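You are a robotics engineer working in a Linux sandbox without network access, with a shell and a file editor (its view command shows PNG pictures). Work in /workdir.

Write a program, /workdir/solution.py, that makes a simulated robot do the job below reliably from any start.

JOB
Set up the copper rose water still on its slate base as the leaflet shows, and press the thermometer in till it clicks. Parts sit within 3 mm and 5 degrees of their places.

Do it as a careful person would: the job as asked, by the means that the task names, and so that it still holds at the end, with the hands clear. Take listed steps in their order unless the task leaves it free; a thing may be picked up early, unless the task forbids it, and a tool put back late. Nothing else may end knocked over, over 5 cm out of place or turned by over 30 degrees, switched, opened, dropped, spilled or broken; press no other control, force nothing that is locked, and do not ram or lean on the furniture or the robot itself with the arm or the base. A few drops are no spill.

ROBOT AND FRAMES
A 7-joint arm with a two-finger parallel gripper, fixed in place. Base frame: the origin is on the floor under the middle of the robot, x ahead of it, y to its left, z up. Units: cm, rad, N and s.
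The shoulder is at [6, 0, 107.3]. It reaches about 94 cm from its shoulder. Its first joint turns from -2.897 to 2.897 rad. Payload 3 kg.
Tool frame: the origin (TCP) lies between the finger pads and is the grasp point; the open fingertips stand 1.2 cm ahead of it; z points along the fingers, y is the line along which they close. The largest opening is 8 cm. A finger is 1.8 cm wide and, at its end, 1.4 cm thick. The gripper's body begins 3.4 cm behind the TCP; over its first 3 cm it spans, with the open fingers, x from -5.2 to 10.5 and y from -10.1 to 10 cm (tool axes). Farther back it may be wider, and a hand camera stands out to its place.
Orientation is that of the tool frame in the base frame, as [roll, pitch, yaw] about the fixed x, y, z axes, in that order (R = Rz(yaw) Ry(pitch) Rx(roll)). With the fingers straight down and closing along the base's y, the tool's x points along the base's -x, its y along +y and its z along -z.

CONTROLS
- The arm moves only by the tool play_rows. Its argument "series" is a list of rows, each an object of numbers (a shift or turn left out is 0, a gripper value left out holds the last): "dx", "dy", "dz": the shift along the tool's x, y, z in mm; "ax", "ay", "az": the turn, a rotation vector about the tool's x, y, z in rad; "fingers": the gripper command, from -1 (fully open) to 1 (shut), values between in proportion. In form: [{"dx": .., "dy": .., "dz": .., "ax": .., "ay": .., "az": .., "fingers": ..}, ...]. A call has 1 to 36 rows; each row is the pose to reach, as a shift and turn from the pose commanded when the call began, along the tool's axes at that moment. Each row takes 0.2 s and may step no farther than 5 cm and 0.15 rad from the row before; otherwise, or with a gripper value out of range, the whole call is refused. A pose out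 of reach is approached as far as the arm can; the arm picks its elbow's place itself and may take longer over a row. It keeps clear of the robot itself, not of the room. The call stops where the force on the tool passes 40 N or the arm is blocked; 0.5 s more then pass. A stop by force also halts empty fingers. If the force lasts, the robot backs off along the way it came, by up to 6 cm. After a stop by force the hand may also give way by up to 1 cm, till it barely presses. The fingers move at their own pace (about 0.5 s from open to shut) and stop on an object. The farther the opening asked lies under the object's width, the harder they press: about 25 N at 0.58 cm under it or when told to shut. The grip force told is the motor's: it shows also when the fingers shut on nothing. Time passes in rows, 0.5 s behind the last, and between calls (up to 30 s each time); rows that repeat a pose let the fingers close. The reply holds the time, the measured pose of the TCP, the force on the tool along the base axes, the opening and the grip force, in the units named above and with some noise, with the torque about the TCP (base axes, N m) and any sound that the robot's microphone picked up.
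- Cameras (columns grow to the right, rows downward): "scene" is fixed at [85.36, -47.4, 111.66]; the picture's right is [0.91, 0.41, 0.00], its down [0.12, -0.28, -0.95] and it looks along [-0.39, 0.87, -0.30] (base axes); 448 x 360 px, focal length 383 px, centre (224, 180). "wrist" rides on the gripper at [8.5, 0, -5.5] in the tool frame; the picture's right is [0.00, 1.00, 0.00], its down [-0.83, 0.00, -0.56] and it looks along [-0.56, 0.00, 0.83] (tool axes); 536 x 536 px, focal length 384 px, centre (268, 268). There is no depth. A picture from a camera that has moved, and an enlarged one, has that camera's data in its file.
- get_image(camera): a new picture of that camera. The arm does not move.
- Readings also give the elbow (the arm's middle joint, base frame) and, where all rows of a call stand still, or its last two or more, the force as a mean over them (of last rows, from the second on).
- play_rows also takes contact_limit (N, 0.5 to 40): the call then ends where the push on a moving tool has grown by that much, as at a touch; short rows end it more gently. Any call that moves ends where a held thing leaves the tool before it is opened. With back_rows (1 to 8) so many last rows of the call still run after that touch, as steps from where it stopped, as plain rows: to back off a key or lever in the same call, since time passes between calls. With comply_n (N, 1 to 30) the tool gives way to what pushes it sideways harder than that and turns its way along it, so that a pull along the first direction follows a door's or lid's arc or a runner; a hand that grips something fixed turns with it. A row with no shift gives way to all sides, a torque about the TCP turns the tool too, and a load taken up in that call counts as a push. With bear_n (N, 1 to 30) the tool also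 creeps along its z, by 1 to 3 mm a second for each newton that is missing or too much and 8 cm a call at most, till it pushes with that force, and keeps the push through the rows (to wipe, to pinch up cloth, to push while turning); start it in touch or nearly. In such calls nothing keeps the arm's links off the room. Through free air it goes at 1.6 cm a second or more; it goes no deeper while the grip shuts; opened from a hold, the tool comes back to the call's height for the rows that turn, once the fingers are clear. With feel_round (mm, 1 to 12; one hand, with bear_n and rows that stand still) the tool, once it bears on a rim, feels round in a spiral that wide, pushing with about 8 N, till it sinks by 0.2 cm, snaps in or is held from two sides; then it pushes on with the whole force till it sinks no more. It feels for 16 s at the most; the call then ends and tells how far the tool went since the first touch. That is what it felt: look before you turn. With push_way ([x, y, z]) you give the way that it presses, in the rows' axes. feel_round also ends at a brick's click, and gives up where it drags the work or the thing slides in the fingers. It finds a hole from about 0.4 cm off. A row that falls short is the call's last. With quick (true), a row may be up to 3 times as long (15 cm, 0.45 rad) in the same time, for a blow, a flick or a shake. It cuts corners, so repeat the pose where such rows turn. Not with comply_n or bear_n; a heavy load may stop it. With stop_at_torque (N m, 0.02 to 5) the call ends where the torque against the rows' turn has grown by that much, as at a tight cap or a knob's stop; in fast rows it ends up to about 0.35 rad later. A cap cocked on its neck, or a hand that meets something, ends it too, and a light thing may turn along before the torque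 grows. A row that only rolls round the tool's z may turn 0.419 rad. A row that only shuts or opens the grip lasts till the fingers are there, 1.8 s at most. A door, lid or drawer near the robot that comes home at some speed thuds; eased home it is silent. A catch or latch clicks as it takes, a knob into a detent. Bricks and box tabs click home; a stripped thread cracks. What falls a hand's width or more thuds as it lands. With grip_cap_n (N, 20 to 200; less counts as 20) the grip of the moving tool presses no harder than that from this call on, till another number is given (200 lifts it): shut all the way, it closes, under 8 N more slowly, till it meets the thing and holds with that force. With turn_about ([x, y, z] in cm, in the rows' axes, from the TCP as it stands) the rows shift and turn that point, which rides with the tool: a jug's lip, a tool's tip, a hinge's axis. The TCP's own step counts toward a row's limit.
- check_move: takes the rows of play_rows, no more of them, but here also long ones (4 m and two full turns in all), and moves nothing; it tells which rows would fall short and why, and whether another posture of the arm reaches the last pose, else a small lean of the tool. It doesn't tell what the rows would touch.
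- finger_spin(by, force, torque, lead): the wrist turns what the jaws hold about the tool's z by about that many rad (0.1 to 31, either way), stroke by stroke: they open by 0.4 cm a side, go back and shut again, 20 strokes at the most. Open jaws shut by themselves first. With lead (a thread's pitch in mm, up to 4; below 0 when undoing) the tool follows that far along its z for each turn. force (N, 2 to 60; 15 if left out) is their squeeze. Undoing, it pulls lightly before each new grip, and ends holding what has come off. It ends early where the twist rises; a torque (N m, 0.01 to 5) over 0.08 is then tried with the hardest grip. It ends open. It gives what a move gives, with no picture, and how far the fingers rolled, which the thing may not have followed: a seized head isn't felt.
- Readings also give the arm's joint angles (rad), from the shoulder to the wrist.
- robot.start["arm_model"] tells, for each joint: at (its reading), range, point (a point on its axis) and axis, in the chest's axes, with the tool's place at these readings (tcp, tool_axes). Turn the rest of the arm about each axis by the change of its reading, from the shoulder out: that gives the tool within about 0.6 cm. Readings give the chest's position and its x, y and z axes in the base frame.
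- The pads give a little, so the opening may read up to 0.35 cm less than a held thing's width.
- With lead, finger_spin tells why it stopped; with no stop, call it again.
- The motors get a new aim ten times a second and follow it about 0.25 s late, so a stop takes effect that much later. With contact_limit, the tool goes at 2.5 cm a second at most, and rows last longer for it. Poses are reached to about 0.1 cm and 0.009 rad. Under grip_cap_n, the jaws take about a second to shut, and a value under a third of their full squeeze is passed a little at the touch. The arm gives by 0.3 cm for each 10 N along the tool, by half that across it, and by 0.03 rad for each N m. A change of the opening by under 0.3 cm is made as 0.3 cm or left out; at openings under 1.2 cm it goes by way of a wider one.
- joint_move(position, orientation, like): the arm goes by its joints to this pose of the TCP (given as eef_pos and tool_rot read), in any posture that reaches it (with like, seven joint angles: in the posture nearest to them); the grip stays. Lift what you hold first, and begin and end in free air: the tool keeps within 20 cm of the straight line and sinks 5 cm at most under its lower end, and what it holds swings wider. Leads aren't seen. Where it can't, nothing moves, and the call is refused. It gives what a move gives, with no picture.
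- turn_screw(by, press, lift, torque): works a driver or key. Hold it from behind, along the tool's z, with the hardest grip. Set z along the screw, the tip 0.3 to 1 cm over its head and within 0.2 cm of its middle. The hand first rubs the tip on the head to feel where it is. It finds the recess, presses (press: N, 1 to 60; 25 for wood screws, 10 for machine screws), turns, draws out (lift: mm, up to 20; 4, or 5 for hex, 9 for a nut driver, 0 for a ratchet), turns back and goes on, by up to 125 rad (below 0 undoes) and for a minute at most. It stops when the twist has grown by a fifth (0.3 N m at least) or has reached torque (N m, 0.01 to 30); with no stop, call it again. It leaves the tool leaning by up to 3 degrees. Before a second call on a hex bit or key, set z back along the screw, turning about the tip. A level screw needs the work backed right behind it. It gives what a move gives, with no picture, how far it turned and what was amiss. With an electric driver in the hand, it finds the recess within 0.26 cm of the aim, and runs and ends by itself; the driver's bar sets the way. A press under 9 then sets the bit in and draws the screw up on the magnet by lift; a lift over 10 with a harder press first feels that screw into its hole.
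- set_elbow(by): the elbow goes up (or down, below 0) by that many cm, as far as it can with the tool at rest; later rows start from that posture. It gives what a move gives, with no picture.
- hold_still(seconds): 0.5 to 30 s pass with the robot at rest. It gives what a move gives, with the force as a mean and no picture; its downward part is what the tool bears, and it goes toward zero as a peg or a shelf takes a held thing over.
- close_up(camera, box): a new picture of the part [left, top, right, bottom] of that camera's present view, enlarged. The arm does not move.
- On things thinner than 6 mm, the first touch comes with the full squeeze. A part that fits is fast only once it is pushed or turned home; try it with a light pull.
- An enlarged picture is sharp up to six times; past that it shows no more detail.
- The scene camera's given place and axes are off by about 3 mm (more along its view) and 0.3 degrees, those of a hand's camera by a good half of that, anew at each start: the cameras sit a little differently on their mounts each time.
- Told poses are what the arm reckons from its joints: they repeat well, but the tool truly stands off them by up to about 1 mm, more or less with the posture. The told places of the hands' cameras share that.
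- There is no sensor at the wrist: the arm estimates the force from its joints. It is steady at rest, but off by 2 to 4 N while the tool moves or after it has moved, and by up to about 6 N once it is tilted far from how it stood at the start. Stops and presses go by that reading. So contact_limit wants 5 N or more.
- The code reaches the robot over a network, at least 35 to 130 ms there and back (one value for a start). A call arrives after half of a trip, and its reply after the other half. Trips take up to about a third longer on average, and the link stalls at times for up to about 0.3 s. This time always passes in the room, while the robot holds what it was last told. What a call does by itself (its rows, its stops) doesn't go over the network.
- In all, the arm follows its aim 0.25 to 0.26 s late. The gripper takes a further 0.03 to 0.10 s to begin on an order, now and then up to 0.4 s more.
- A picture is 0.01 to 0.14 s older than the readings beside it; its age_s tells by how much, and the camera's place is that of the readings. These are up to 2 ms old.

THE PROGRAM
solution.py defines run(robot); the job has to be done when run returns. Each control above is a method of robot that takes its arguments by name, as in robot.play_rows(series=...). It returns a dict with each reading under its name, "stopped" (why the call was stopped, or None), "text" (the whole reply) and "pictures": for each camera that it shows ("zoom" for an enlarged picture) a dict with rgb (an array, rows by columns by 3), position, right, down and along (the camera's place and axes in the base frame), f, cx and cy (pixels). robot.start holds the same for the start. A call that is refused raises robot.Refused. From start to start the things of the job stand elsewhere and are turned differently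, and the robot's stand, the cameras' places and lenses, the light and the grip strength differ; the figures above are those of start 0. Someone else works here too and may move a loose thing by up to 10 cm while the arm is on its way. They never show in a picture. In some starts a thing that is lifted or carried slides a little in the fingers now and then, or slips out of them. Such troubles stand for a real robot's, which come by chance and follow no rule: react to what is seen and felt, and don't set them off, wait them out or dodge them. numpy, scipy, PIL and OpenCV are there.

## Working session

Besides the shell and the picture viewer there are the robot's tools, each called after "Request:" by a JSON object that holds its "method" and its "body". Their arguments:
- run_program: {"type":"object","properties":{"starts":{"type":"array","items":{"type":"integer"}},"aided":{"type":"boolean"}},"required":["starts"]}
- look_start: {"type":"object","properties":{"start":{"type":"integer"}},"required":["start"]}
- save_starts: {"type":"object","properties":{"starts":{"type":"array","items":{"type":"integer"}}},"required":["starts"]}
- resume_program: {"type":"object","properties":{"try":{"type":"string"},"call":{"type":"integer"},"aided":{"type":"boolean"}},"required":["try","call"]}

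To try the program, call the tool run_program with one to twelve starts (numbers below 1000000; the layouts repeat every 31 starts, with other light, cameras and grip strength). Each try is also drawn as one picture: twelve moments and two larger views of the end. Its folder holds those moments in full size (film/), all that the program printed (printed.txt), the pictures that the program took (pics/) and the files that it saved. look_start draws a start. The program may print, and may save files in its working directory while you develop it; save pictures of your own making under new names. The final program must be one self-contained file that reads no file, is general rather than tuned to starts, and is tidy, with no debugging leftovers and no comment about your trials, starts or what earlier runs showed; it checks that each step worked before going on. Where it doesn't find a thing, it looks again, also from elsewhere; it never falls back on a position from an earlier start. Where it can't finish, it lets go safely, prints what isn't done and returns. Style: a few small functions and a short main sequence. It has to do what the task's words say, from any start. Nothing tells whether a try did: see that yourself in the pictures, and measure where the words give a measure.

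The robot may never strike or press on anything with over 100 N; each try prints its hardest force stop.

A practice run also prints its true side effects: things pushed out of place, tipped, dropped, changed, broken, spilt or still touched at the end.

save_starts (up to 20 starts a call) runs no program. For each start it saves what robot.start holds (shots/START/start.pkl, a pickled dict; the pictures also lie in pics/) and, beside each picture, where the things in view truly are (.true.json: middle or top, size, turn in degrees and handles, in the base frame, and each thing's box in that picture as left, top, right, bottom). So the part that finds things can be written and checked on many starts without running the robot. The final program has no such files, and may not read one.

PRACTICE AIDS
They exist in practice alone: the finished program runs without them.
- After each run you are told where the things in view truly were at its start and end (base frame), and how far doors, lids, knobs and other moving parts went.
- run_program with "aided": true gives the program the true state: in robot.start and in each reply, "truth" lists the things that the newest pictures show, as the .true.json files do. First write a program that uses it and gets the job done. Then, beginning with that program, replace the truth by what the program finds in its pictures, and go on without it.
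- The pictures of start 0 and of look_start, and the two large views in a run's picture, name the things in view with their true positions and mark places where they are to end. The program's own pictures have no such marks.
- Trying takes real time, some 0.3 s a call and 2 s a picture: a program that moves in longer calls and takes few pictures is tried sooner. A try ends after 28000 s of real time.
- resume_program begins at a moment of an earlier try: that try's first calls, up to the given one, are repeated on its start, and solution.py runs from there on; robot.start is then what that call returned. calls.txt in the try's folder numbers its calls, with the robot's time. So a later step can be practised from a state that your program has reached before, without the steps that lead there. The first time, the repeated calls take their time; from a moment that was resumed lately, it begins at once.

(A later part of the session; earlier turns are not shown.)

```bash
cd /workdir && cat src/10_parts.py src/11_shapes.py src/12_kit.py
```

```text
"""Sets up the copper rose water still on its slate base and presses the thermometer home.

Every part is described by the outline of its turned surfaces. The hand camera fits these outlines
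to its pictures: on the table to find a part, in the fingers to see how it is held, and on the
still to check that it sits. Lengths are in cm, angles in rad, poses are 4 x 4 matrices.
"""
from collections import namedtuple
from itertools import takewhile

import cv2
import numpy as np
from scipy.linalg import eigh
from scipy.ndimage import maximum_filter1d
from scipy.spatial import ConvexHull, cKDTree
from scipy.spatial.transform import Rotation

# ------------------------------------------------------------------------------------------ poses

UP = np.array([0.0, 0.0, 1.0])
inv = np.linalg.inv


def pose(at=(0, 0, 0), turn=(0, 0, 0)):
    """The pose with this origin and rotation vector."""
    result = np.eye(4)
    result[:3, :3] = Rotation.from_rotvec(turn).as_matrix()
    result[:3, 3] = at
    return result


def apply(frame, points):
    return np.asarray(points, float) @ frame[:3, :3].T + frame[:3, 3]


def nudged(frame, step):
    """The pose shifted by step[:3] and turned by step[3:], both along its own axes."""
    return frame @ pose(step[:3], step[3:])


def raised(frame, height):
    return pose((0, 0, height)) @ frame


def turned(frame, count, about):
    """The pose, turned in count steps round the vertical through about."""
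    return [pose(about, (0, 0, 2 * np.pi * k / count)) @ pose(-about) @ frame for k in range(count)]


def tipped(frame, lean):
    """The pose, tipped up from how it lies till it leans so much."""
    return pose(turn=unit(np.cross(frame[:3, 2], UP)) * (lean_of(frame) - lean)) @ frame


def turn_of(frame):
    return Rotation.from_matrix(frame[:3, :3]).as_rotvec()


def yaw_of(frame):
    return np.arctan2(frame[1, 0], frame[0, 0])


def lean_of(frame):
    return np.arccos(np.clip(frame[2, 2], -1, 1))


def unit(vectors):
    return vectors / (np.linalg.norm(vectors, axis=-1, keepdims=True) + 1e-12)


def grid(*axes):
    return np.stack(np.meshgrid(*axes), -1).reshape(-1, len(axes)).astype(float)


# ---------------------------------------------------------------------------------------- the kit

Lathe = namedtuple("Lathe", "profile frame drawn")


def lathe(numbers, at=(0, 0, 0), turn=(0, 0, 0), drawn="all"):
    """A turned body. Its profile (r, z, r, z, ...) runs out along the foot, up, and back inside.

    drawn tells which of its edges show in pictures: "all", "sides" or None.
    """
    return Lathe(np.reshape(numbers, (-1, 2)).astype(float), pose(at, turn), drawn)


def thrice(numbers, radius, at=(0, 0, 0)):
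    angles = np.radians([90, 210, 330])
    return [lathe(numbers, np.add(at, [radius * np.cos(a), radius * np.sin(a), 0])) for a in angles]


def stroke(start, end):
    """A straight line on the leaflet, which leans back from its foot."""
    a, b = apply(pose((0, 0, 0.5), (1.065, 0, 0)), [[*start, 0], [*end, 0]])
    turn = unit(np.cross([0, 0, 1], b - a)) * np.arccos(unit(b - a)[2])
    return lathe([.01, 0, .01, np.linalg.norm(b - a)], a, turn)


SHAPES = {
    "burner": [lathe([0, 0, 2.3, 0, 2.35, .08, 2.35, 2.25, 2.05, 2.56, .89, 2.56, .89, 3.16, .64, 3.16, .54, 3.05, .54, 2.56, 0, 2.56])],
    "wick": [lathe([0, 0, .44, 0, .44, .57, 1.02, .57, 1.02, 1.6, .34, 1.6, .34, 1.96, .27, 1.96, .27, 2.38, 0, 2.38])],
    "ring": [lathe([4.11, 0, 4.39, 0, 4.39, 6.57, 4.21, 6.57, 4.11, 6.46, 4.11, 0])],
    "boiler": [lathe([0, 0, 4.0, 0, 4.0, .72, 4.6, .72, 4.79, 1.2, 4.78, 3.55, 4.5, 4.56, 3.6, 5.45, 2.79, 5.79, 2.79, 7.58,
                      2.67, 7.58, 2.54, 7.39, 2.54, 5.79, 2.08, 5.79])],
    "sieve": [lathe([0, 0, 2.45, 0, 2.45, .2, .55, .2, .55, 1.68, .45, 1.78, 0, 1.78])],
    "column": [lathe([2.21, 0, 2.44, 0, 2.44, 1.0, 2.84, 1.0, 2.84, 1.4, 2.74, 1.5, 2.74, 5.7, 2.84, 5.7, 2.84, 6.2, 2.67, 6.2,
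                      2.55, 6.07, 2.55, 1.4, 2.21, 1.4, 2.21, 0])],
    "basket": [lathe([0, 0, 2.3, 0, 2.44, .14, 2.44, 3.2, 2.36, 3.2, 2.36, 2.9]),
               lathe([2.35, 3.0, .55, 3.0], drawn=None),
               lathe([.55, 3.3, .55, 5.48, .45, 5.58, 0, 5.58])],
    "helmet": [lathe([0, 0, 2.44, 0, 2.44, 1.0, 2.85, 1.0, 3.35, 1.56, 3.58, 2.2, 3.33, 3.0, 2.52, 3.76, .9, 4.59, .9, 6.18,
                      .65, 6.18, .5, 6.03, .5, 4.1])],
    "bottle": [lathe([0, 0, 1.65, 0, 1.86, .22, 1.86, 1.39]),
               lathe([1.87, 1.39, 1.87, 4.17]),
               lathe([1.86, 4.17, 1.86, 4.66, 1.67, 5.14, 1.35, 5.4, .89, 5.62, .89, 6.77, .6, 6.77, .49, 5.82])],
    "funnel": [lathe([0, 0, .45, 0, .45, 1.49, .95, 1.49, .95, 1.8, 2.1, 3.08, 2.1, 4.08, 2.03, 4.08, 2.03, 3.11, .33, 1.58, .33, 0])],
    "tripod": [lathe([3.68, 10.32, 4.05, 10.32, 4.05, 12.3, 3.78, 12.3, 3.68, 12.19, 3.68, 10.32]),
               *thrice([0, 0, .39, 0, .39, 11.9, .3, 12.0, 0, 12.0], 4.55)],
    "pot": [lathe([.5, 0, 3.57, 0, 3.57, 1.0, 4.04, 1.0, 4.04, 1.3, 3.85, 1.55, 3.85, 7.3, 4.02, 7.5, 4.02, 7.75, 3.78, 7.75,
                   3.67, 7.63, 3.67, .5, 1.0, .5, 1.0, 1.2, .75, 1.2, .5, .9, .5, 0])],
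    "coil": [lathe([0, 0, .33, 0, .45, .12, .45, 2.41, 1.04, 2.41, 1.04, 2.8, 0, 2.8]),
             lathe([0, 8.21, .79, 8.21, .79, 11.38, .69, 11.38, .51, 11.2, .51, 10.0]),
             lathe([2.25, 3.25, 2.6, 3.65, 2.6, 6.95, 2.25, 7.35, 1.93, 6.95, 1.93, 3.65, 2.25, 3.25], drawn=None),
             lathe([2.61, 3.65, 2.61, 6.85], drawn="sides")],
    "lid": [lathe([.89, 0, 3.55, 0, 3.55, .58, 3.99, .58, 3.99, .76, 1.25, .76, 1.25, 2.18, .89, 2.18, .89, 0])],
    "pipe": [lathe([0, 2.08, .43, 2.08, .43, 3.2, .84, 3.2, .84, 3.67, .47, 3.67], (-7.75, 0, 0)),
             lathe([.47, 3.67, .47, 4.7], (-7.75, 0, 0), drawn="sides"),
             lathe([0, 0, .43, 0, .43, 1.16, .84, 1.16, .84, 1.61, .47, 1.61], (7.75, 0, 0)),
             lathe([.47, 1.61, .47, 4.7], (7.75, 0, 0), drawn="sides"),
             lathe([.47, -6.6, .47, 6.6], (0, 0, 5.76), (0, np.pi / 2, 0), "sides"),
             lathe([0, 5.18, .78, 5.18, .78, 6.4]),
             lathe([.78, 6.4, .78, 7.65, .51, 7.65, .4, 7.51, .4, 6.4])],
    "thermometer": [lathe([0, 0, .32, 0, .32, 1.09, .7, 1.09, .7, 1.47, 1.5, 1.47, 1.5, 2.55, 1.36, 2.68, 0, 2.68])],
}
SLATE = [lathe([4.9, 0, 4.9, .6, 4.62, .6, 4.5, .48, 4.5, 0], (-7.75, 0, 0)),
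         lathe([2.8, 0, 2.8, .5, 2.57, .5, 2.45, .38, 2.45, 0], (-7.75, 0, 0)),
         lathe([2.3, 0, 2.3, .6, 2.07, .6, 1.95, .48, 1.95, 0], (7.75, 0, 0)),
         *thrice([.85, 0, .85, 1.2, .61, 1.2, .46, 1.05, .46, 0], 4.55, (7.75, 0, 0))]
LEAFLET = [*(stroke((x0, y), (x1, y)) for x0, x1, y in ((-21, 21, 0), (7.4, 19.6, 1.4), (7.4, 19.6, 7))),
           *(stroke((x, y0), (x, y1)) for x, y0, y1 in ((-21, 0, 18), (21, 0, 18), (7.4, 1.4, 7), (19.6, 1.4, 7)))]

def middle_of(shape):
    return np.mean([apply(body.frame, [0, 0, body.profile[:, 1].mean()]) for body in shape], 0)


def skin(shape):
    """Points on the whole surface of a shape."""
    points = []
    for body in shape:
        for a, b in zip(body.profile, body.profile[1:]):
            for r, z in np.linspace(a, b, int(np.linalg.norm(b - a) / 0.3) + 2):
                angle = np.linspace(0, 2 * np.pi, int(20 * r) + 1, endpoint=False)
                points.append(apply(body.frame, np.c_[r * np.cos(angle), r * np.sin(angle), z + 0 * angle]))
    return np.vstack(points)


def boxes(*limits):
    """Points that fill these boxes (x from, x to, y from, y to, z from, z to)."""
    return np.vstack([grid(*[np.linspace(a, b, int((b - a) / 0.6) + 2) for a, b in np.reshape(box, (3, 2))]) for box in limits])


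TABLE, SLATE_TOP, TOWER, PIPE_BAR = 74.0, 75.8, 7.75, 5.76
PIPE_LEG = grid([TOWER], [0], np.arange(2.3, 5.2, 0.7))
PIPE_LINE = np.vstack([PIPE_LEG * [-1, 1, 1], grid(np.linspace(-7, 7, 16), [0], [PIPE_BAR]), PIPE_LEG[::-1]])
SKINS = {name: skin(shape) for name, shape in SHAPES.items()}
SKINS["slate"] = np.vstack([skin(SLATE), boxes([-14.6, 14.2, -6.5, 6.5, -1.8, 0],      # the slate itself
                                               [-7, 11, -18.5, -14.5, -1.8, 1.2],      # the rack
                                               [27.6, 31.8, -16.1, -11.9, -1.8, 0.7],  # the block
                                               [-9.4, 8.9, -11.9, -9.1, -1.8, -1],     # the pipe's cradle
                                               [-9.4, -6.6, -11.9, -9.1, -1, 2.1],
                                               [6.1, 8.9, -11.9, -9.1, -1, 0],
                                               [-61, -37, 34, 34.5, -1.8, 11],         # the jars
                                               [-61, -37, 34, 42, -1.8, -1.5])])
SKINS["leaflet"] = np.vstack([apply(pose(turn=(1.065, 0, 0)), boxes([-21.5, 21.5, 0, 31, 0, 0.3])), boxes([-21.5, 21.5, 0, 20, 0, 0.3])])

# Where a part may wait in a holder, in the slate's frame.
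HOLDERS = {"wick": (-4.8, -16.5, .6), "funnel": (.7, -16.5, -.3), "coil": (7.7, -16.5, -1.2),
           "thermometer": (29.7, -14, .1), "pipe": (-.27, -10.47, -1.2)}

# A place to hold a part: the height of the pads' middle, the width there, the radius if it is a wall
# that is pinched, how much wider the fingers stand as they come and go, and the axis of what is held.
Hold = namedtuple("Hold", "height width wall slack axis", defaults=(0, 1.3, pose()))

# The parts in the leaflet's order: what each goes on, how far its foot is above the foot of that, how
# deep it goes in, and where to hold it. Further holds serve for turning it over.
Part = namedtuple("Part", "title on rise depth holds")
KIT = {
    "burner": Part("spirit burner", "slate", 0, 0.6, [Hold(1.8, 4.7), Hold(0.8, 4.7)]),
    "wick": Part("wick holder", "burner", 2.6, 0.6, [Hold(1.7, 2.05), Hold(1.0, 2.05)]),
    "ring": Part("stove ring", "slate", 0, 5.1, [Hold(5.6, 0.4, 4.22), Hold(1.0, 0.4, 4.22)]),
    "boiler": Part("boiler", "ring", 5.82, 0.7, [Hold(6.85, 5.55)]),
    "sieve": Part("sieve plate", "boiler", 5.78, 1.8, [Hold(1.4, 1.1, slack=0.6), Hold(0.1, 4.9)]),
    "column": Part("column", "boiler", 6.58, 1.4, [Hold(4.9, 5.7), Hold(2.0, 5.7)]),
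    "basket": Part("petal basket", "column", 1.4, 4.8, [Hold(5.1, 1.1, slack=0.6), Hold(1.6, 4.9)]),
    "helmet": Part("helmet", "column", 5.2, 1.8, [Hold(5.7, 1.8), Hold(0.0, 4.9)]),
    "bottle": Part("bottle", "slate", 0, 1.2, [Hold(4.0, 3.7), Hold(1.5, 3.7)]),
    "funnel": Part("funnel", "bottle", 5.3, 1.5, [Hold(3.6, 4.2), Hold(3.0, 4.2)]),
    "tripod": Part("tripod", "slate", 0, 9.4, [Hold(11.4, 0.45, 3.83), *(Hold(8.5, 0.78, axis=leg.frame) for leg in SHAPES["tripod"][1:])]),
    "pot": Part("cooler pot", "tripod", 11.4, 0.9, [Hold(6.5, 0.45, 3.78), Hold(0.0, 7.15, slack=0.85)]),
    "coil": Part("cooling coil", "pot", -0.96, 8.75, [Hold(10.2, 1.6), Hold(5.3, 5.2)]),
    "lid": Part("cooler lid", "coil", 8.15, 3.2, [Hold(2.0, 2.5), Hold(-0.4, 7.1, slack=0.9)]),
    "pipe": Part("swan neck pipe", "coil", 10.16, 1.2,
                 [Hold(7.45, 1.56), *(Hold(along, 0.94, slack=0.8, axis=SHAPES["pipe"][4].frame) for along in (-2.3, 2.3, -5.3, 5.3)),
                  Hold(3.3, 0.94, axis=pose((TOWER, 0, 0))), Hold(3.4, 1.68, axis=pose((-TOWER, 0, 0)))]),
    "thermometer": Part("thermometer", "pipe", 6.6, 1.1, [Hold(1.95, 3.0), Hold(1.5, 3.0)]),
}
LEFT = ("burner", "wick", "ring", "boiler", "sieve", "column", "basket", "helmet")
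TURNS = {"tripod": 3, "pipe": 1}        # the parts that are not round, and how many ways round they fit
TOP_HEAVY = ("sieve", "helmet", "lid")  # laid quite on their sides, these would fall over onto their tops


def rests(name):
    """The turns (rotation vectors) with which a part can lie on a level top, upright first."""
    if name == "tripod":
        return [(lean, 0, 0) for lean in (0, 1.44, np.pi)]
    hull = ConvexHull(np.vstack([body.profile * [side, 1] for body in SHAPES[name] for side in (1, -1)]))
    lengths = np.linalg.norm(np.diff(hull.points[hull.simplices], axis=1)[:, 0], axis=1)
    leans = np.arccos(-hull.equations[lengths > 0.15 * np.ptp(hull.points, axis=0).max(), 1])
    return [(0, lean, 0) for lean in np.unique([0, *leans.round(2)])]


def resting(name, frame, spot):
    """A part turned as in frame, with its middle over spot and its lowest point level with it."""
    points = apply(frame, SKINS[name])
    return pose(spot - [*apply(frame, middle_of(SHAPES[name]))[:2], points[:, 2].min()]) @ frame
```

```bash
cd /workdir && cat src/60_plan.py src/70_handle.py
```

```text
# -------------------------------------------------------------------------------- choosing a grip

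HEADINGS = 24
SURFACES = {name: cKDTree(SKINS[name]) for name in KIT}

Grip = namedtuple("Grip", "part hold")      # the part's pose in the tool's frame, and where it is held


def seat_of(bench, name):
    """Where a part belongs: between its place in the leaflet and where the part under it was seen."""
    part = KIT[name]
    seat = bench.poses["slate"] @ pose((-TOWER if name in LEFT else TOWER, 0, 0))
    if name == "pipe":
        left, right = bench.poses["helmet"][:3, 3], bench.poses["coil"][:3, 3]
        return pose((*(left + right)[:2] / 2, right[2] + part.rise), (0, 0, np.arctan2(*(right - left)[1::-1])))
    if name == "thermometer":
        return raised(bench.poses["pipe"], part.rise)
    if part.on != "slate":
        under = bench.poses[part.on][:3, 3]
        seat[:3, 3] = under + (seat[:3, 3] - under) * [0.4, 0.4, 0] + [0, 0, part.rise]
    return seat


def seats_of(bench, name):
    """The turns of a part's seat that are all alike."""
    seat = seat_of(bench, name)
    return turned(seat, TURNS.get(name, HEADINGS), seat[:3, 3])


def spare_leans(name, lean):
    """How a part that now leans so may be set down, the best first: upright, so that it rights itself, or on its side."""
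    points = SKINS[name]
    tipping = np.arctan2(np.ptp(points[points[:, 2] < 0.1, 1]) / 2, points[:, 2].mean())
    standing = [] if name == "pipe" else [0, *np.arange(0.35, tipping - 0.2, 0.35)]
    lying = [1.25] if name in TOP_HEAVY else [np.pi / 2, 1.8]
    return standing + lying[:int(lean > 0.3) + int(lean > 2.3)]


def spare_seats(bench, name):
    """For each of these leans, the poses of the part on a clear spot. If it can, it lies across the arm, which suits the wrist."""
    spots = apply(bench.poses["slate"], grid(np.arange(-50, 51, 2), np.arange(-20, 21, 2), [TABLE - SLATE_TOP]))
    stretch = np.abs(np.linalg.norm((spots - SHOULDER)[:, :2], axis=1) - 52)
    spot = spots[np.argmax(free_room(bench, name)(spots, 12) - 0.5 * np.maximum(stretch - 10, 0))]
    frame, across = bench.poses[name], pose(turn=(0, 0, bearing(spot) + 1.5))[:2, 0]
    leaning = [tipped(frame, lean) if name in TURNS else pose(turn=(0, lean, 0)) for lean in spare_leans(name, lean_of(frame))]
    sets = [turned(resting(name, turn, spot), HEADINGS, spot) for turn in leaning]
    return [[seat for seat in seats if lean_of(seat) < 1.2 or unit(seat[:2, 2]) @ across > 0.95] for seats in sets] + sets[-1:]


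def jaws(hold):
    return hold.width + hold.slack


def grips_at(frame, hold, tilt, side, shift):
    """The grips all round a part, with the hand tilted from its axis and the pads shifted out and up.

    One of them has the jaws level if the part lies, or the hand in line with the arm if it stands.
    """
    frame = frame @ hold.axis
    x, y, _ = (UP if abs(frame[2, 2]) < 0.95 else frame[:3, 3] - SHOULDER) @ frame[:3, :3]
    height = hold.height + (shift[1] if frame[2, 2] > -0.8 else -shift[1])
    tool = tool_pose((-shift[0] * np.sign(tilt), side * hold.wall, height), 0, tilt) @ pose((0, 0, -0.3))
    return [Grip(inv(hold.axis @ pose(turn=(0, 0, np.arctan2(y, x))) @ tool), hold) for tool in turned(tool, HEADINGS, np.zeros(3))]


def backed(frame, grip, distance):
    """The tool's pose with the open fingers this far off a part at frame."""
    way = unit(0.1 * UP - np.sign(grip.part[2, 2]) * frame[:3, 2]) if grip.hold.wall else UP
    return pose(distance * way) @ frame @ inv(grip.part)


def awkwardness(name, frame, grip, gaps):
    """How hard it is to bring the hand to this grip on a part at frame; infinite if it can't be done."""
    tool, hand, cost = frame @ inv(grip.part), hand_balls(jaws(grip.hold)), 0.0
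    if tool[2, 2] > -0.35:
        return np.inf
    for distance in (0, 1.5, 3.5, 6, 9):
        balls = robot_balls(backed(frame, grip, distance), hand)
        if balls is None:
            return np.inf
        room = gaps(balls) / np.minimum(1.5 * balls[:, 3], 3)
        own = SURFACES[name].query(apply(inv(frame), balls[:, :3]), distance_upper_bound=3)[0] - balls[:, 3]
        if min(room.min(), own.min()) < 0.1:
            return np.inf
        cost += np.sum(np.maximum(1 - room, 0) ** 2 * np.minimum(balls[:, 3], 3))
    return cost + 0.1 * (polar(tool)[3] - 0.3) ** 2 + 3 * (1 + tool[2, 2])


def best_seat(name, seats, grip, gaps):
    """The cost of the seat that best suits a part held in this grip, and that seat."""
    if name not in TURNS and lean_of(seats[0]) > 0.01:      # a round part is tipped about the line between the jaws
        seats = [seat @ pose(turn=(np.arctan2(*grip.part[1, :2]) + flip) * UP) for seat in seats for flip in (0, np.pi)]
    return min(((awkwardness(name, seat, grip, gaps), seat) for seat in seats), key=lambda pair: pair[0])


def choose_grip(bench, name, seats, holds, *ignored):
    """The grip that can best both pick the part and bring it to one of the seats, or None."""
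    frame, gaps, least, best = bench.poses[name], bench.gauge(name, *ignored), np.inf, None
    ways = [(6 * tilt ** 2 + 3 * sum(shift), hold, tilt, side, shift)
            for hold in holds for tilt in np.radians(np.arange(-170, 171, 10)) for side in ((1, -1) if hold.wall else (0,))
            for shift in ((0, 0), (0, 0.35), (0.45, 0), (0.45, 0.35), (0.8, 0.35))[:5 if tilt else 1]]
    for penalty, *way in sorted(ways, key=lambda way: way[0]):
        if least < penalty + 3:
            break
        picks = sorted(((penalty + awkwardness(name, frame, grip, gaps), grip) for grip in grips_at(frame, *way)), key=lambda pair: pair[0])
        for cost, grip in picks if name in TURNS else picks[:1]:      # round parts suit their seats alike at any heading
            if cost < least and (cost := cost + best_seat(name, seats, grip, gaps)[0]) < least:
                least, best = cost, grip
    return best




def spare_move(bench, name, *ignored):
    """A grip and the seats on a clear spot that it can bring the part to, or None."""
    for seats in spare_seats(bench, name):
        if grip := choose_grip(bench, name, seats, KIT[name].holds, *ignored):
            return grip, seats


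# ---------------------------------------------------------------------------------- handling parts

SQUEEZE, TOUCH = 25, 6      # N
STEM_IN = 0.74              # no higher than this above its seat, the thermometer's stem is in the socket


def see(hand, bench, name, frame, spread):
    """The pose and the score of a part near frame, from a close picture."""
    picture = hand.look(np.vstack([apply(frame, SKINS[name][::9]) + shift for shift in grid(*[[-0.7, 0.7]] * 3)]))
    return fit([picture], SHAPES[name], frame, spread, bench.near(frame, name))


def check_grip(hand):
    """Sees how the part really sits in the fingers, where it may have slid."""
    points = apply(hand.tool @ hand.grip.part, SKINS[hand.held][::9])
    picture = hand.look(np.vstack([points + shift for shift in grid(*[[-1.2, 1.2]] * 3)]))
    shape = [body._replace(frame=hand.grip.part @ body.frame) for body in SHAPES[hand.held]]
    near = fit([picture], shape, hand.tool, [.06, .03, .04, .01, .02, .015])
    far = fit([picture], shape, hand.tool, [.8, .1, 1.2, .03, .35, .03])
    frame, score = far if far[1] > near[1] + 0.05 else near
    if score < PRESENT:
        raise Trouble("it can't be made out in the fingers")
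    hand.grip = hand.grip._replace(part=inv(hand.tool) @ frame @ hand.grip.part)


def grasp(hand, bench, name, grip):
    """Takes a last look at a part from just above it, and closes the fingers on it."""
    frame, width = bench.poses[name], grip.hold.width
    travel(hand, bench, backed(frame, grip, 6), jaws(grip.hold))
    frame, score = see(hand, bench, name, frame, play(name, frame, 0.5))
    if score < PRESENT:
        raise Trouble("it is not where it was")
    bench.poses[name], tool = frame, backed(frame, grip, 0)
    hand.go(backed(frame, grip, 2.5), 1.5)
    hand.go(tool, 0.5, contact_limit=TOUCH)
    if np.abs(hand.tool - tool).max() > 0.35:
        raise Trouble("the fingers met something")
    hand.set_jaws(0, grip_cap_n=SQUEEZE)
    if not -0.45 * width ** 0.5 < hand.opening - width < 0.4:
        raise Trouble("the fingers did not close on it")
    centred = inv(hand.tool) @ frame
    centred[1, 3] = grip.part[1, 3]
    hand.held, hand.grip = name, grip._replace(part=centred)


def lift(hand):
    tool = hand.aim
    if not (hand.go(raised(tool, 4), 0.7) and hand.go(raised(tool, 8), 2)):
        raise Trouble(f"the lift was stopped: {hand.reply['stopped']}")
    check_grip(hand)


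def carry(hand, bench, seats, depth):
    """Brings the held part over the seat that suits its grip best. Returns that seat."""
    cost, seat = best_seat(hand.held, seats, hand.grip, bench.gauge(hand.held))
    if cost == np.inf:
        raise Trouble("it can't be set down as it is held")
    travel(hand, bench, raised(seat, depth + 2.5) @ inv(hand.grip.part))
    check_grip(hand)
    return seat


def above(hand, seat):
    """How far the held part is above seat."""
    return (hand.tool - seat @ inv(hand.grip.part))[2, 3]


def lower(hand, seat, depth):
    """Lowers the held part onto seat until it touches."""
    goal = seat @ inv(hand.grip.part)
    heights = [h for h in (depth + 0.3, 1.6) if h <= depth + 0.3]
    if all(hand.go(raised(goal, h), 0.5 if h > depth else 0.3, contact_limit=TOUCH) for h in heights):
        hand.go(raised(goal, -0.05), 0.15, contact_limit=TOUCH)


def set_in(hand, seat, depth):
    """Sets the held part into its seat, trying a little to each side if it catches."""
    for k in range(12):
        lower(hand, pose(0.075 * np.sqrt(k) * np.array([np.cos(2.4 * k), np.sin(2.4 * k), 0])) @ seat, depth)
        if above(hand, seat) < 0.25:
            return
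        hand.go(raised(seat, depth + 1) @ inv(hand.grip.part), 0.7)
        check_grip(hand)
    raise Trouble("it does not go in")


def press_in(hand, bench):
    """Feels for the socket with the thermometer's stem, then presses harder and harder until it clicks."""
    seat = pose(seat_of(bench, hand.held)[:3, 3], (0, 0, yaw_of(hand.tool @ hand.grip.part)))
    goal, down = seat @ inv(hand.grip.part), [float(x) for x in -hand.tool[2, :3]]
    hand.set_jaws(0, grip_cap_n=70)
    if above(hand, seat) > STEM_IN:
        lower(hand, seat, KIT[hand.held].depth)
    if above(hand, seat) > STEM_IN:
        hand.follow([hand.aim] * 4, bear_n=10, feel_round=3, push_way=down)
    if above(hand, seat) > STEM_IN:
        raise Trouble("it does not go in")
    hand.go(raised(goal, above(hand, seat)))
    for force in (10, 17, 24, 30):
        if hand.held not in hand.clicked:
            hand.follow([hand.aim] * 8, bear_n=force, push_way=down)
    hand.go(raised(hand.aim, 0.025 * hand.reply["ft_force"][2]))
    hand.go(raised(goal, above(hand, seat)))


def wipe_off(hand):
    """Slides the barely open pads to and fro along a part, in case it clings to one of them."""
    tool, way = hand.aim, np.cross(hand.aim[:3, 1], UP)
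    hand.set_jaws(hand.opening + 0.65)
    for distance in (0.8, -0.8, 0.8, 0):
        hand.go(pose(distance * way) @ tool, 0.3, contact_limit=20)


def let_go(hand, bench):
    name, frame, grip = hand.held, hand.tool @ hand.grip.part, hand.grip
    opening = max(jaws(grip.hold), hand.opening + 0.6)
    bench.poses[name], hand.held = frame, None
    if name == "bottle":
        wipe_off(hand)
    hand.set_jaws(opening)
    back = hand.aim @ inv(backed(frame, grip, 0))
    hand.follow([back @ backed(frame, grip, distance) for distance in (0.4, 1, 1.7, 2.5, 4, 6, 6)])


def check_seat(hand, bench, name):
    """Sees that the part just let go sits where it belongs, and notes its place for the parts to come."""
    seat, top = seat_of(bench, name), KIT[name].holds[0].height * UP
    guess = pose(seat[:3, 3], (0, 0, yaw_of(bench.poses[name])))
    frame, score = see(hand, bench, name, guess, [.15, .15, .15, .03, .03, .02 * (name in TURNS)])
    offset = apply(frame, top) - apply(seat, top)
    if score < PRESENT or np.abs(offset).max() > 0.27 or lean_of(frame) > 0.07:
        raise Trouble("it does not sit in its place")
    if name == "thermometer" and name not in hand.clicked:
        raise Trouble("it has not clicked")
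    bench.poses[name] = pose(seat[:3, 3] + offset * [1, 1, 0], (0, 0, yaw_of(frame)))
    bench.done.append(name)


def put_back(hand, bench):
    """Lowers the held part to where it was picked, or failing that straight down."""
    try:
        hand.go(within_reach(raised(hand.tool, 3)), 1)
        travel(hand, bench, raised(bench.poses[hand.held], 5) @ inv(hand.grip.part))
        lower(hand, bench.poses[hand.held], 4)
    except Trouble:
        if not hand.empty():
            hand.go(raised(hand.tool, TABLE - hand.tool[2, 3]), 1, contact_limit=TOUCH)


def free_hand(hand, bench):
    """Leaves the hand empty and in free air, whatever has gone wrong."""
    if hand.held and not hand.empty():
        put_back(hand, bench)
    if hand.held:
        let_go(hand, bench)
    else:
        hand.set_jaws(hand.opening + 0.6)
        hand.go(within_reach(raised(hand.tool, 6)), 1)


# ---------------------------------------------------------------------------------------- the job


def shift_leaflet(hand, bench, name):
    """Slides the leaflet's corner beside a part back by three fingers' width."""
    leaflet, gaps, gaps_beyond = bench.poses["leaflet"], bench.gauge(), bench.gauge("leaflet")
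    side = np.sign(apply(inv(leaflet), bench.poses[name][:3, 3])[0])
    starts = [tool_pose(apply(leaflet, (x * side, -3, 3)), yaw_of(leaflet) + np.pi / 2 + turn, tilt)
              for x, turn, tilt in grid([19, 16], np.arange(-0.9, 1, 0.15), np.arange(0.3, 1.1, 0.1))]
    push = pose(7 * leaflet[:3, 1])
    start, room = best_of((tool, min(clearance(tool, 0, gaps), clearance(push @ tool, 0, gaps_beyond))) for tool in starts)
    bench.leaflet_shifted = True
    if room < 0.3:
        raise Trouble("the leaflet is in the way")
    travel(hand, bench, raised(start, 8), opening=0)
    hand.raise_elbow()
    if hand.go(start, 0.5, contact_limit=TOUCH):
        hand.go(push @ start, 0.4, contact_limit=25)
    hand.go(start, 1)
    find_leaflet([look_at(hand, bench, apply(leaflet, (x, 0, 0))) for x in (-6, 8)], bench, leaflet)


def set_aside(hand, bench, name, grip, seats):
    grasp(hand, bench, name, grip)
    lift(hand)
    lower(hand, raised(carry(hand, bench, seats, 1), -0.2), 1)
    let_go(hand, bench)
    find_again(hand, bench, name)


def make_way(hand, bench, name):
    """Where no grip brings a part to its seat, moves that part to a clear spot, or else what stands in the way."""
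    loose = [other for other in bench.loose(bench.poses[name][:3, 3], 18) if other != "pipe" or other == name]
    loose += ["leaflet"] * (not bench.leaflet_shifted)
    for k, other in enumerate(loose):
        if move := spare_move(bench, name, *loose[:k + 1]):
            if other == "leaflet":
                return shift_leaflet(hand, bench, name)
            if other == name or (move := spare_move(bench, other)):
                return set_aside(hand, bench, other, *move)
    raise Trouble("there is no way to grip it")


def fit_part(hand, bench, name):
    """Takes one part to its seat."""
    look_over(hand, bench, name)
    part, seats = KIT[name], seats_of(bench, name)
    grip = choose_grip(bench, name, seats, part.holds[:1])
    if grip is None:
        return make_way(hand, bench, name)
    grasp(hand, bench, name, grip)
    if name != "thermometer":
        lift(hand)
        set_in(hand, carry(hand, bench, seats, part.depth), part.depth)
    else:
        if np.linalg.norm((bench.poses[name] - seats[0])[:3, 3]) > 1:     # once in the socket, it would lift the pipe
            lift(hand)
            carry(hand, bench, seats, part.depth)
        press_in(hand, bench)
    let_go(hand, bench)
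    check_seat(hand, bench, name)


def recover(hand, bench, name):
    free_hand(hand, bench)
    find_again(hand, bench, name)
    review(hand, bench)


def assemble(hand, bench, tries=14):
    """Fits the parts in the leaflet's order. After trouble it finds the part anew and starts over with it."""
    tried, step = [], fit_part
    while name := next((name for name in KIT if name not in bench.done), None):
        if tried.count(name) == tries:
            raise Trouble(f"the {KIT[name].title} could not be fitted")
        tried.append(name)
        try:
            step(hand, bench, name)
            step = fit_part
        except Trouble as trouble:
            print(f"{KIT[name].title}: {trouble}")
            step = recover


def run(robot):
    hand, bench = Hand(robot), Bench()
    try:
        find_slate(hand, bench)
        survey(hand, bench)
        assemble(hand, bench)
    except (Trouble, robot.Refused) as trouble:
        print(f"Stopped: {trouble}. Not fitted:", ", ".join(KIT[name].title for name in KIT if name not in bench.done))
        free_hand(hand, bench)
    hand.go(within_reach(raised(hand.tool, 8)), opening=8)
```

```bash
cd /workdir && cat src/30_arm.py src/40_bench.py
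```

```text
# ---------------------------------------------------------------------------------------- the arm

SHOULDER = np.array([6.0, 0.0, 107.3])
UPPER_ARM, FOREARM, FOREARM_KINK, WRIST_BACK, WRIST_ASIDE = 32.66, 39.28, 0.212, 20.7, 8.8
CAMERA = pose((8.5, 0, -5.5), (0, -0.5978, 0)) @ pose(turn=(0, 0, np.pi / 2))


def tool_pose(at, heading, tilt=0.0):
    """Fingers down, the camera looking along heading; tilt swings the fingertips that way."""
    return pose(at, (0, 0, heading)) @ pose(turn=(0, np.pi - tilt, 0))


def bearing(point):
    return np.arctan2(point[1] - SHOULDER[1], point[0] - SHOULDER[0])


def polar(tool):
    """The tool's bearing, distance and height, its roll against that bearing, and the turn left over."""
    heading, side = np.arctan2(-tool[0, 1], tool[1, 1]), bearing(tool[:3, 3])
    roll = (heading - side + 2.36) % (2 * np.pi) - 2.36
    rest = turn_of(inv(tool_pose((0, 0, 0), heading)) @ tool)
    return np.r_[side, np.hypot(*(tool[:2, 3] - SHOULDER[:2])), tool[2, 3], roll, rest]


def from_polar(numbers):
    side, distance, height, roll = numbers[:4]
    at = (SHOULDER[0] + distance * np.cos(side), SHOULDER[1] + distance * np.sin(side), height)
    return tool_pose(at, side + roll) @ pose(turn=numbers[4:])


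def between(start, end, stride=3.5, turn=0.12):
    """Poses from start to end that swing round the shoulder and roll the way the wrist allows."""
    a, b = polar(start), polar(end)
    gap = np.abs(b - a)
    length = np.linalg.norm([gap[0] * max(a[1], b[1]), gap[1], gap[2]])
    angle = np.hypot(b[0] + b[3] - a[0] - a[3], np.linalg.norm(gap[4:]))
    count = int(max(length / stride, angle / turn)) + 1
    return [from_polar(a + (b - a) * k / count) for k in range(1, count + 1)]


def arm_balls(tool):
    """Balls (x, y, z, radius) round the wrist and forearm with the elbow up; None if out of reach."""
    ahead = tool[:3, 2]
    flange = tool[:3, 3] - WRIST_BACK * ahead
    last_joint = np.linspace(-3.4, 1.8, 131)[:, None]
    axle = np.cos(last_joint) * tool[:3, 1] + np.sin(last_joint) * tool[:3, 0]
    outward = np.sin(last_joint) * tool[:3, 1] - np.cos(last_joint) * tool[:3, 0]
    wrist = flange - WRIST_ASIDE * outward
    span, line = np.linalg.norm(wrist - SHOULDER, axis=1, keepdims=True), unit(wrist - SHOULDER)
    under = unit(line * line[:, 2:] - UP)
    dip = FOREARM_KINK + np.arccos(np.clip((FOREARM ** 2 + span ** 2 - UPPER_ARM ** 2) / (2 * FOREARM * span), -1, 1))
    forearm = np.cos(dip) * line + np.sin(dip) * under
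    skew, twist = np.abs((axle * forearm).sum(1)), (axle * np.cross(line, under)).sum(1)
    k = np.argmin(skew - 0.1 * twist)
    bend = np.arctan2(forearm[k] @ outward[k], forearm[k] @ ahead)
    if not (22 < span[k] < 71.6 and bend > -0.35 and skew[k] < 0.04 and twist[k] > 0.3):
        return None
    wrist, axle, forearm = wrist[k], axle[k], forearm[k]
    centres = [flange + 7 * ahead, flange, wrist, wrist + 7.5 * axle, wrist - 10 * forearm + 8 * axle,
               wrist - 20 * forearm + 4 * axle, wrist - 29 * forearm]
    return np.c_[centres, [5.5, 5.5, 5.5, 5.5, 4.5, 6, 6.5]]


HAND_BALLS = np.vstack([grid([-1.2, 0, 1.2], np.linspace(-9.2, 9.2, 15), [-4.4], [1.4]),
                        grid([-1.6, 1.6], np.linspace(-9.0, 9.0, 9), [-7, -10, -12], [1.9]),
                        grid([-4.2], [-0.8, 0.8], [-5.2, -7.2], [1.5]),
                        [[9.1, 0, -6.6, 2.5], [6.5, 0, -8, 1.2], [4.5, 0, -9, 1.2]]])
FINGER_BALLS = np.vstack([grid([-0.55, 0, 0.55], [0.35, 1.05], [0.85, 0.3, -0.3], [0.4]),
                          grid([-0.6, 0, 0.6], [1.35], [-1.2], [0.55]),
                          grid([-0.55, 0.55], [1.9], [-2.0, -2.9], [0.8])])


def hand_balls(opening):
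    finger = FINGER_BALLS + [0, opening / 2, 0, 0]
    return np.vstack([HAND_BALLS, finger, finger * [1, -1, 1, 1]])


def carried(frame, balls):
    return np.c_[apply(frame, balls[:, :3]), balls[:, 3]]


class Trouble(Exception):
    """A step did not work out."""


class Hand:
    """The robot's moves and pictures, in terms of poses."""

    def __init__(self, robot):
        self.robot, self.mount = robot, np.eye(4)
        self.held, self.grip = None, None       # the part in the fingers, and how it is held
        self.clicked = set()                    # the parts that were heard to click home
        self.note(robot.start)

    def note(self, reply, sent=None):
        """Takes in the readings. Rows count from the arm's aim, which lies near the pose sent if that was reached."""
        self.tool = self.aim = pose(reply["eef_pos"], Rotation.from_euler("xyz", reply["tool_rot"]).as_rotvec())
        self.opening, self.reply = reply["grip_width"], reply
        if any(sound in reply.get("text", "").partition("heard:")[2] for sound in ("snap", "click")):
            self.clicked.add(self.held)
        if sent is not None and not reply["stopped"] and "out of reach" not in reply["text"]:
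            lag = inv(self.tool) @ sent
            if np.abs(lag[:3, 3]).max() < 0.2 and np.abs(turn_of(lag)).max() < 0.02:
                self.aim = self.tool @ pose(0.7 * lag[:3, 3], 0.7 * turn_of(lag))

    def empty(self):
        return self.opening < 0.08 or "left the tool" in self.reply["text"]

    def follow(self, poses, opening=None, **options):
        """Goes through the poses. Returns whether nothing stopped it."""
        while poses:
            steps = list(takewhile(lambda step: np.linalg.norm(turn_of(step)) < 2.6, inv(self.aim) @ np.array(poses[:36])))
            rows = [dict(zip(("dx", "dy", "dz", "ax", "ay", "az"), map(float, [*(10 * s[:3, 3]), *turn_of(s)]))) for s in steps]
            if opening is not None:
                rows = [dict(row, fingers=float(np.clip(1 - opening / 4, -1, 1))) for row in rows]
            self.note(self.robot.play_rows(series=rows, **options), poses[len(rows) - 1])
            if self.held and self.empty():
                raise Trouble("it slipped out of the fingers")
            if self.reply["stopped"] or "out of reach" in self.reply["text"]:
                return not self.reply["stopped"]
            poses = poses[len(rows):]
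        return True

    def go(self, goal, stride=3.5, **options):
        return self.follow(between(self.aim, goal, stride) + [goal], **options)

    def set_jaws(self, opening, **options):
        self.follow([self.aim], opening, **options)

    def raise_elbow(self):
        """On long ways the elbow sinks to one side, where it might meet things."""
        if abs(self.reply["joint angles"][2]) > 0.4:
            self.note(self.robot.set_elbow(by=30))

    def look(self, around=None):
        """A picture at rest, enlarged to the points around if they are given."""
        if around is None:
            data = self.robot.get_image(camera="wrist")["pictures"]["wrist"]
        else:
            lens = self.robot.start["pictures"]["wrist"]
            local, size = apply(inv(self.tool @ CAMERA), around), lens["rgb"].shape[0]
            pixels = np.clip(lens["f"] * local[:, :2] / np.maximum(local[:, 2:], 1) + size / 2, 0, size)
            width = int(np.clip(np.ptp(pixels, axis=0).max(), size / 3, size))
            corner = np.clip((pixels.min(0) + pixels.max(0) - width) / 2, 0, size - width).astype(int).tolist()
            box = corner + [corner[0] + width, corner[1] + width]
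            data = self.robot.close_up(camera="wrist", box=box)["pictures"]["zoom"]
        return Picture(data, self.tool, self.opening, self.mount)


# ---------------------------------------------------------------------------- finding a way round


class Bench:
    """The poses of the things on the table, and the names of the parts that are in place."""

    def __init__(self):
        self.poses, self.done, self.leaflet_shifted = {}, [], False

    def missing(self):
        return [name for name in KIT if name not in self.poses]

    def loose(self, spot, radius):
        """The parts round spot that are not yet in place, the nearest first."""
        away = {name: np.hypot(*(place[:2, 3] - spot[:2])) for name, place in self.poses.items() if name in KIT and name not in self.done}
        return sorted((name for name in away if away[name] < radius), key=away.get)

    def near(self, frame, but):
        """The (shape, pose) pairs that may hide a thing at frame."""
        return [(SHAPES[name], place) for name, place in self.poses.items()
                if name in SHAPES and name != but and np.hypot(*(place - frame)[:2, 3]) < 14]

    def gauge(self, *but, table=TABLE):
        """A function that tells how far balls are from the table and from the things on it."""
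        skins = [apply(place, SKINS[name]) for name, place in self.poses.items() if name not in but]
        tree = cKDTree(np.vstack(skins + [np.zeros((1, 3))]))
        return lambda balls: np.minimum(tree.query(balls[:, :3], distance_upper_bound=10)[0], balls[:, 2] - table) - balls[:, 3]


def robot_balls(tool, hand):
    """The balls of the arm and of the hand (given in the tool's frame); None if the pose is out of reach."""
    arm = arm_balls(tool)
    return None if arm is None else np.vstack([carried(tool, hand), arm])


def clearance(tool, opening, gaps):
    balls = robot_balls(tool, hand_balls(opening))
    return -np.inf if balls is None else gaps(balls).min()


def within_reach(tool):
    """The pose, drawn in toward the shoulder or out from it as far as the arm needs."""
    far = np.linalg.norm(apply(tool, [0, 0, -WRIST_BACK]) - SHOULDER) > 50
    tries = (from_polar(polar(tool) + np.eye(7)[1] * (-step if far else step)) for step in np.arange(0, 25, 0.5))
    return next((near for near in tries if arm_balls(near) is not None), tool)


def route(start, goal, balls, gaps, margin=2.0):
    """Poses that go up from start, over whatever is in the way, and slowly down to goal."""
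    line, heights = [start] + between(start, goal), []
    for tool in line:
        for _ in range(25):
            swept = robot_balls(within_reach(tool), balls)
            if gaps(carried(tool, balls) if swept is None else swept).min() > margin:
                break
            tool = raised(tool, 1.5)
        heights.append(tool[2, 3])
    heights = maximum_filter1d(heights, 3, mode="nearest")
    heights = np.minimum(np.maximum.accumulate(heights), np.maximum.accumulate(heights[::-1])[::-1])
    corners = [raised(tool, height - tool[2, 3]) for tool, height in zip(line, heights)]
    corners = [start, *(within_reach(tool) for a, b in zip([start] + corners, corners + [goal]) for tool in between(a, b, 4.0, 0.14))]
    return [tool for a, b in zip(corners, corners[1:] + [goal]) for tool in between(a, b, 1.4 if b[2, 3] < a[2, 3] - 1 else 4.2, 0.145)]


def travel(hand, bench, goal, opening=None):
    """Takes the hand, and the part that it holds, to goal."""
    balls = hand_balls(max(hand.opening, opening or 0))
    if hand.held:
        balls = np.vstack([balls, np.insert(apply(hand.grip.part, SKINS[hand.held][::13]), 3, 0.3, 1)])
    for _ in range(3):
        if not hand.follow(route(hand.aim, goal, balls, bench.gauge(hand.held)), opening):
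            raise Trouble(f"the arm was stopped on its way: {hand.reply['stopped']}")
        if np.abs(hand.tool - goal).max() < 0.5:
            return
    raise Trouble("the arm did not get where it was sent")


def viewpoint(bench, target, distance, roll, tilt):
    """A free pose from which the camera looks at target, as nearly with this roll and tilt as the arm allows."""
    gaps = bench.gauge()
    ways = grid(np.arange(0, 25, 4), np.arange(-0.75, 0.65, 0.15), [1, 0.6, 0.3, 0])
    for farther, leaning, share in ways[np.argsort(ways[:, 0] / 4 + 6 * np.abs(ways[:, 1] - tilt) - 8 * ways[:, 2])]:
        tool = tool_pose((0, 0, 0), bearing(target) + share * roll, leaning)
        tool[:3, 3] = target - apply(tool @ CAMERA, (distance + farther) * np.array([0, -0.12, 1]))
        if clearance(tool, 8, gaps) > 3:
            return tool
    raise Trouble("there is no place to look from")


def look_at(hand, bench, target, distance=40, roll=0.0, tilt=-0.45):
    travel(hand, bench, viewpoint(bench, target, distance, roll, tilt), opening=8)
    hand.raise_elbow()
    return hand.look()
```

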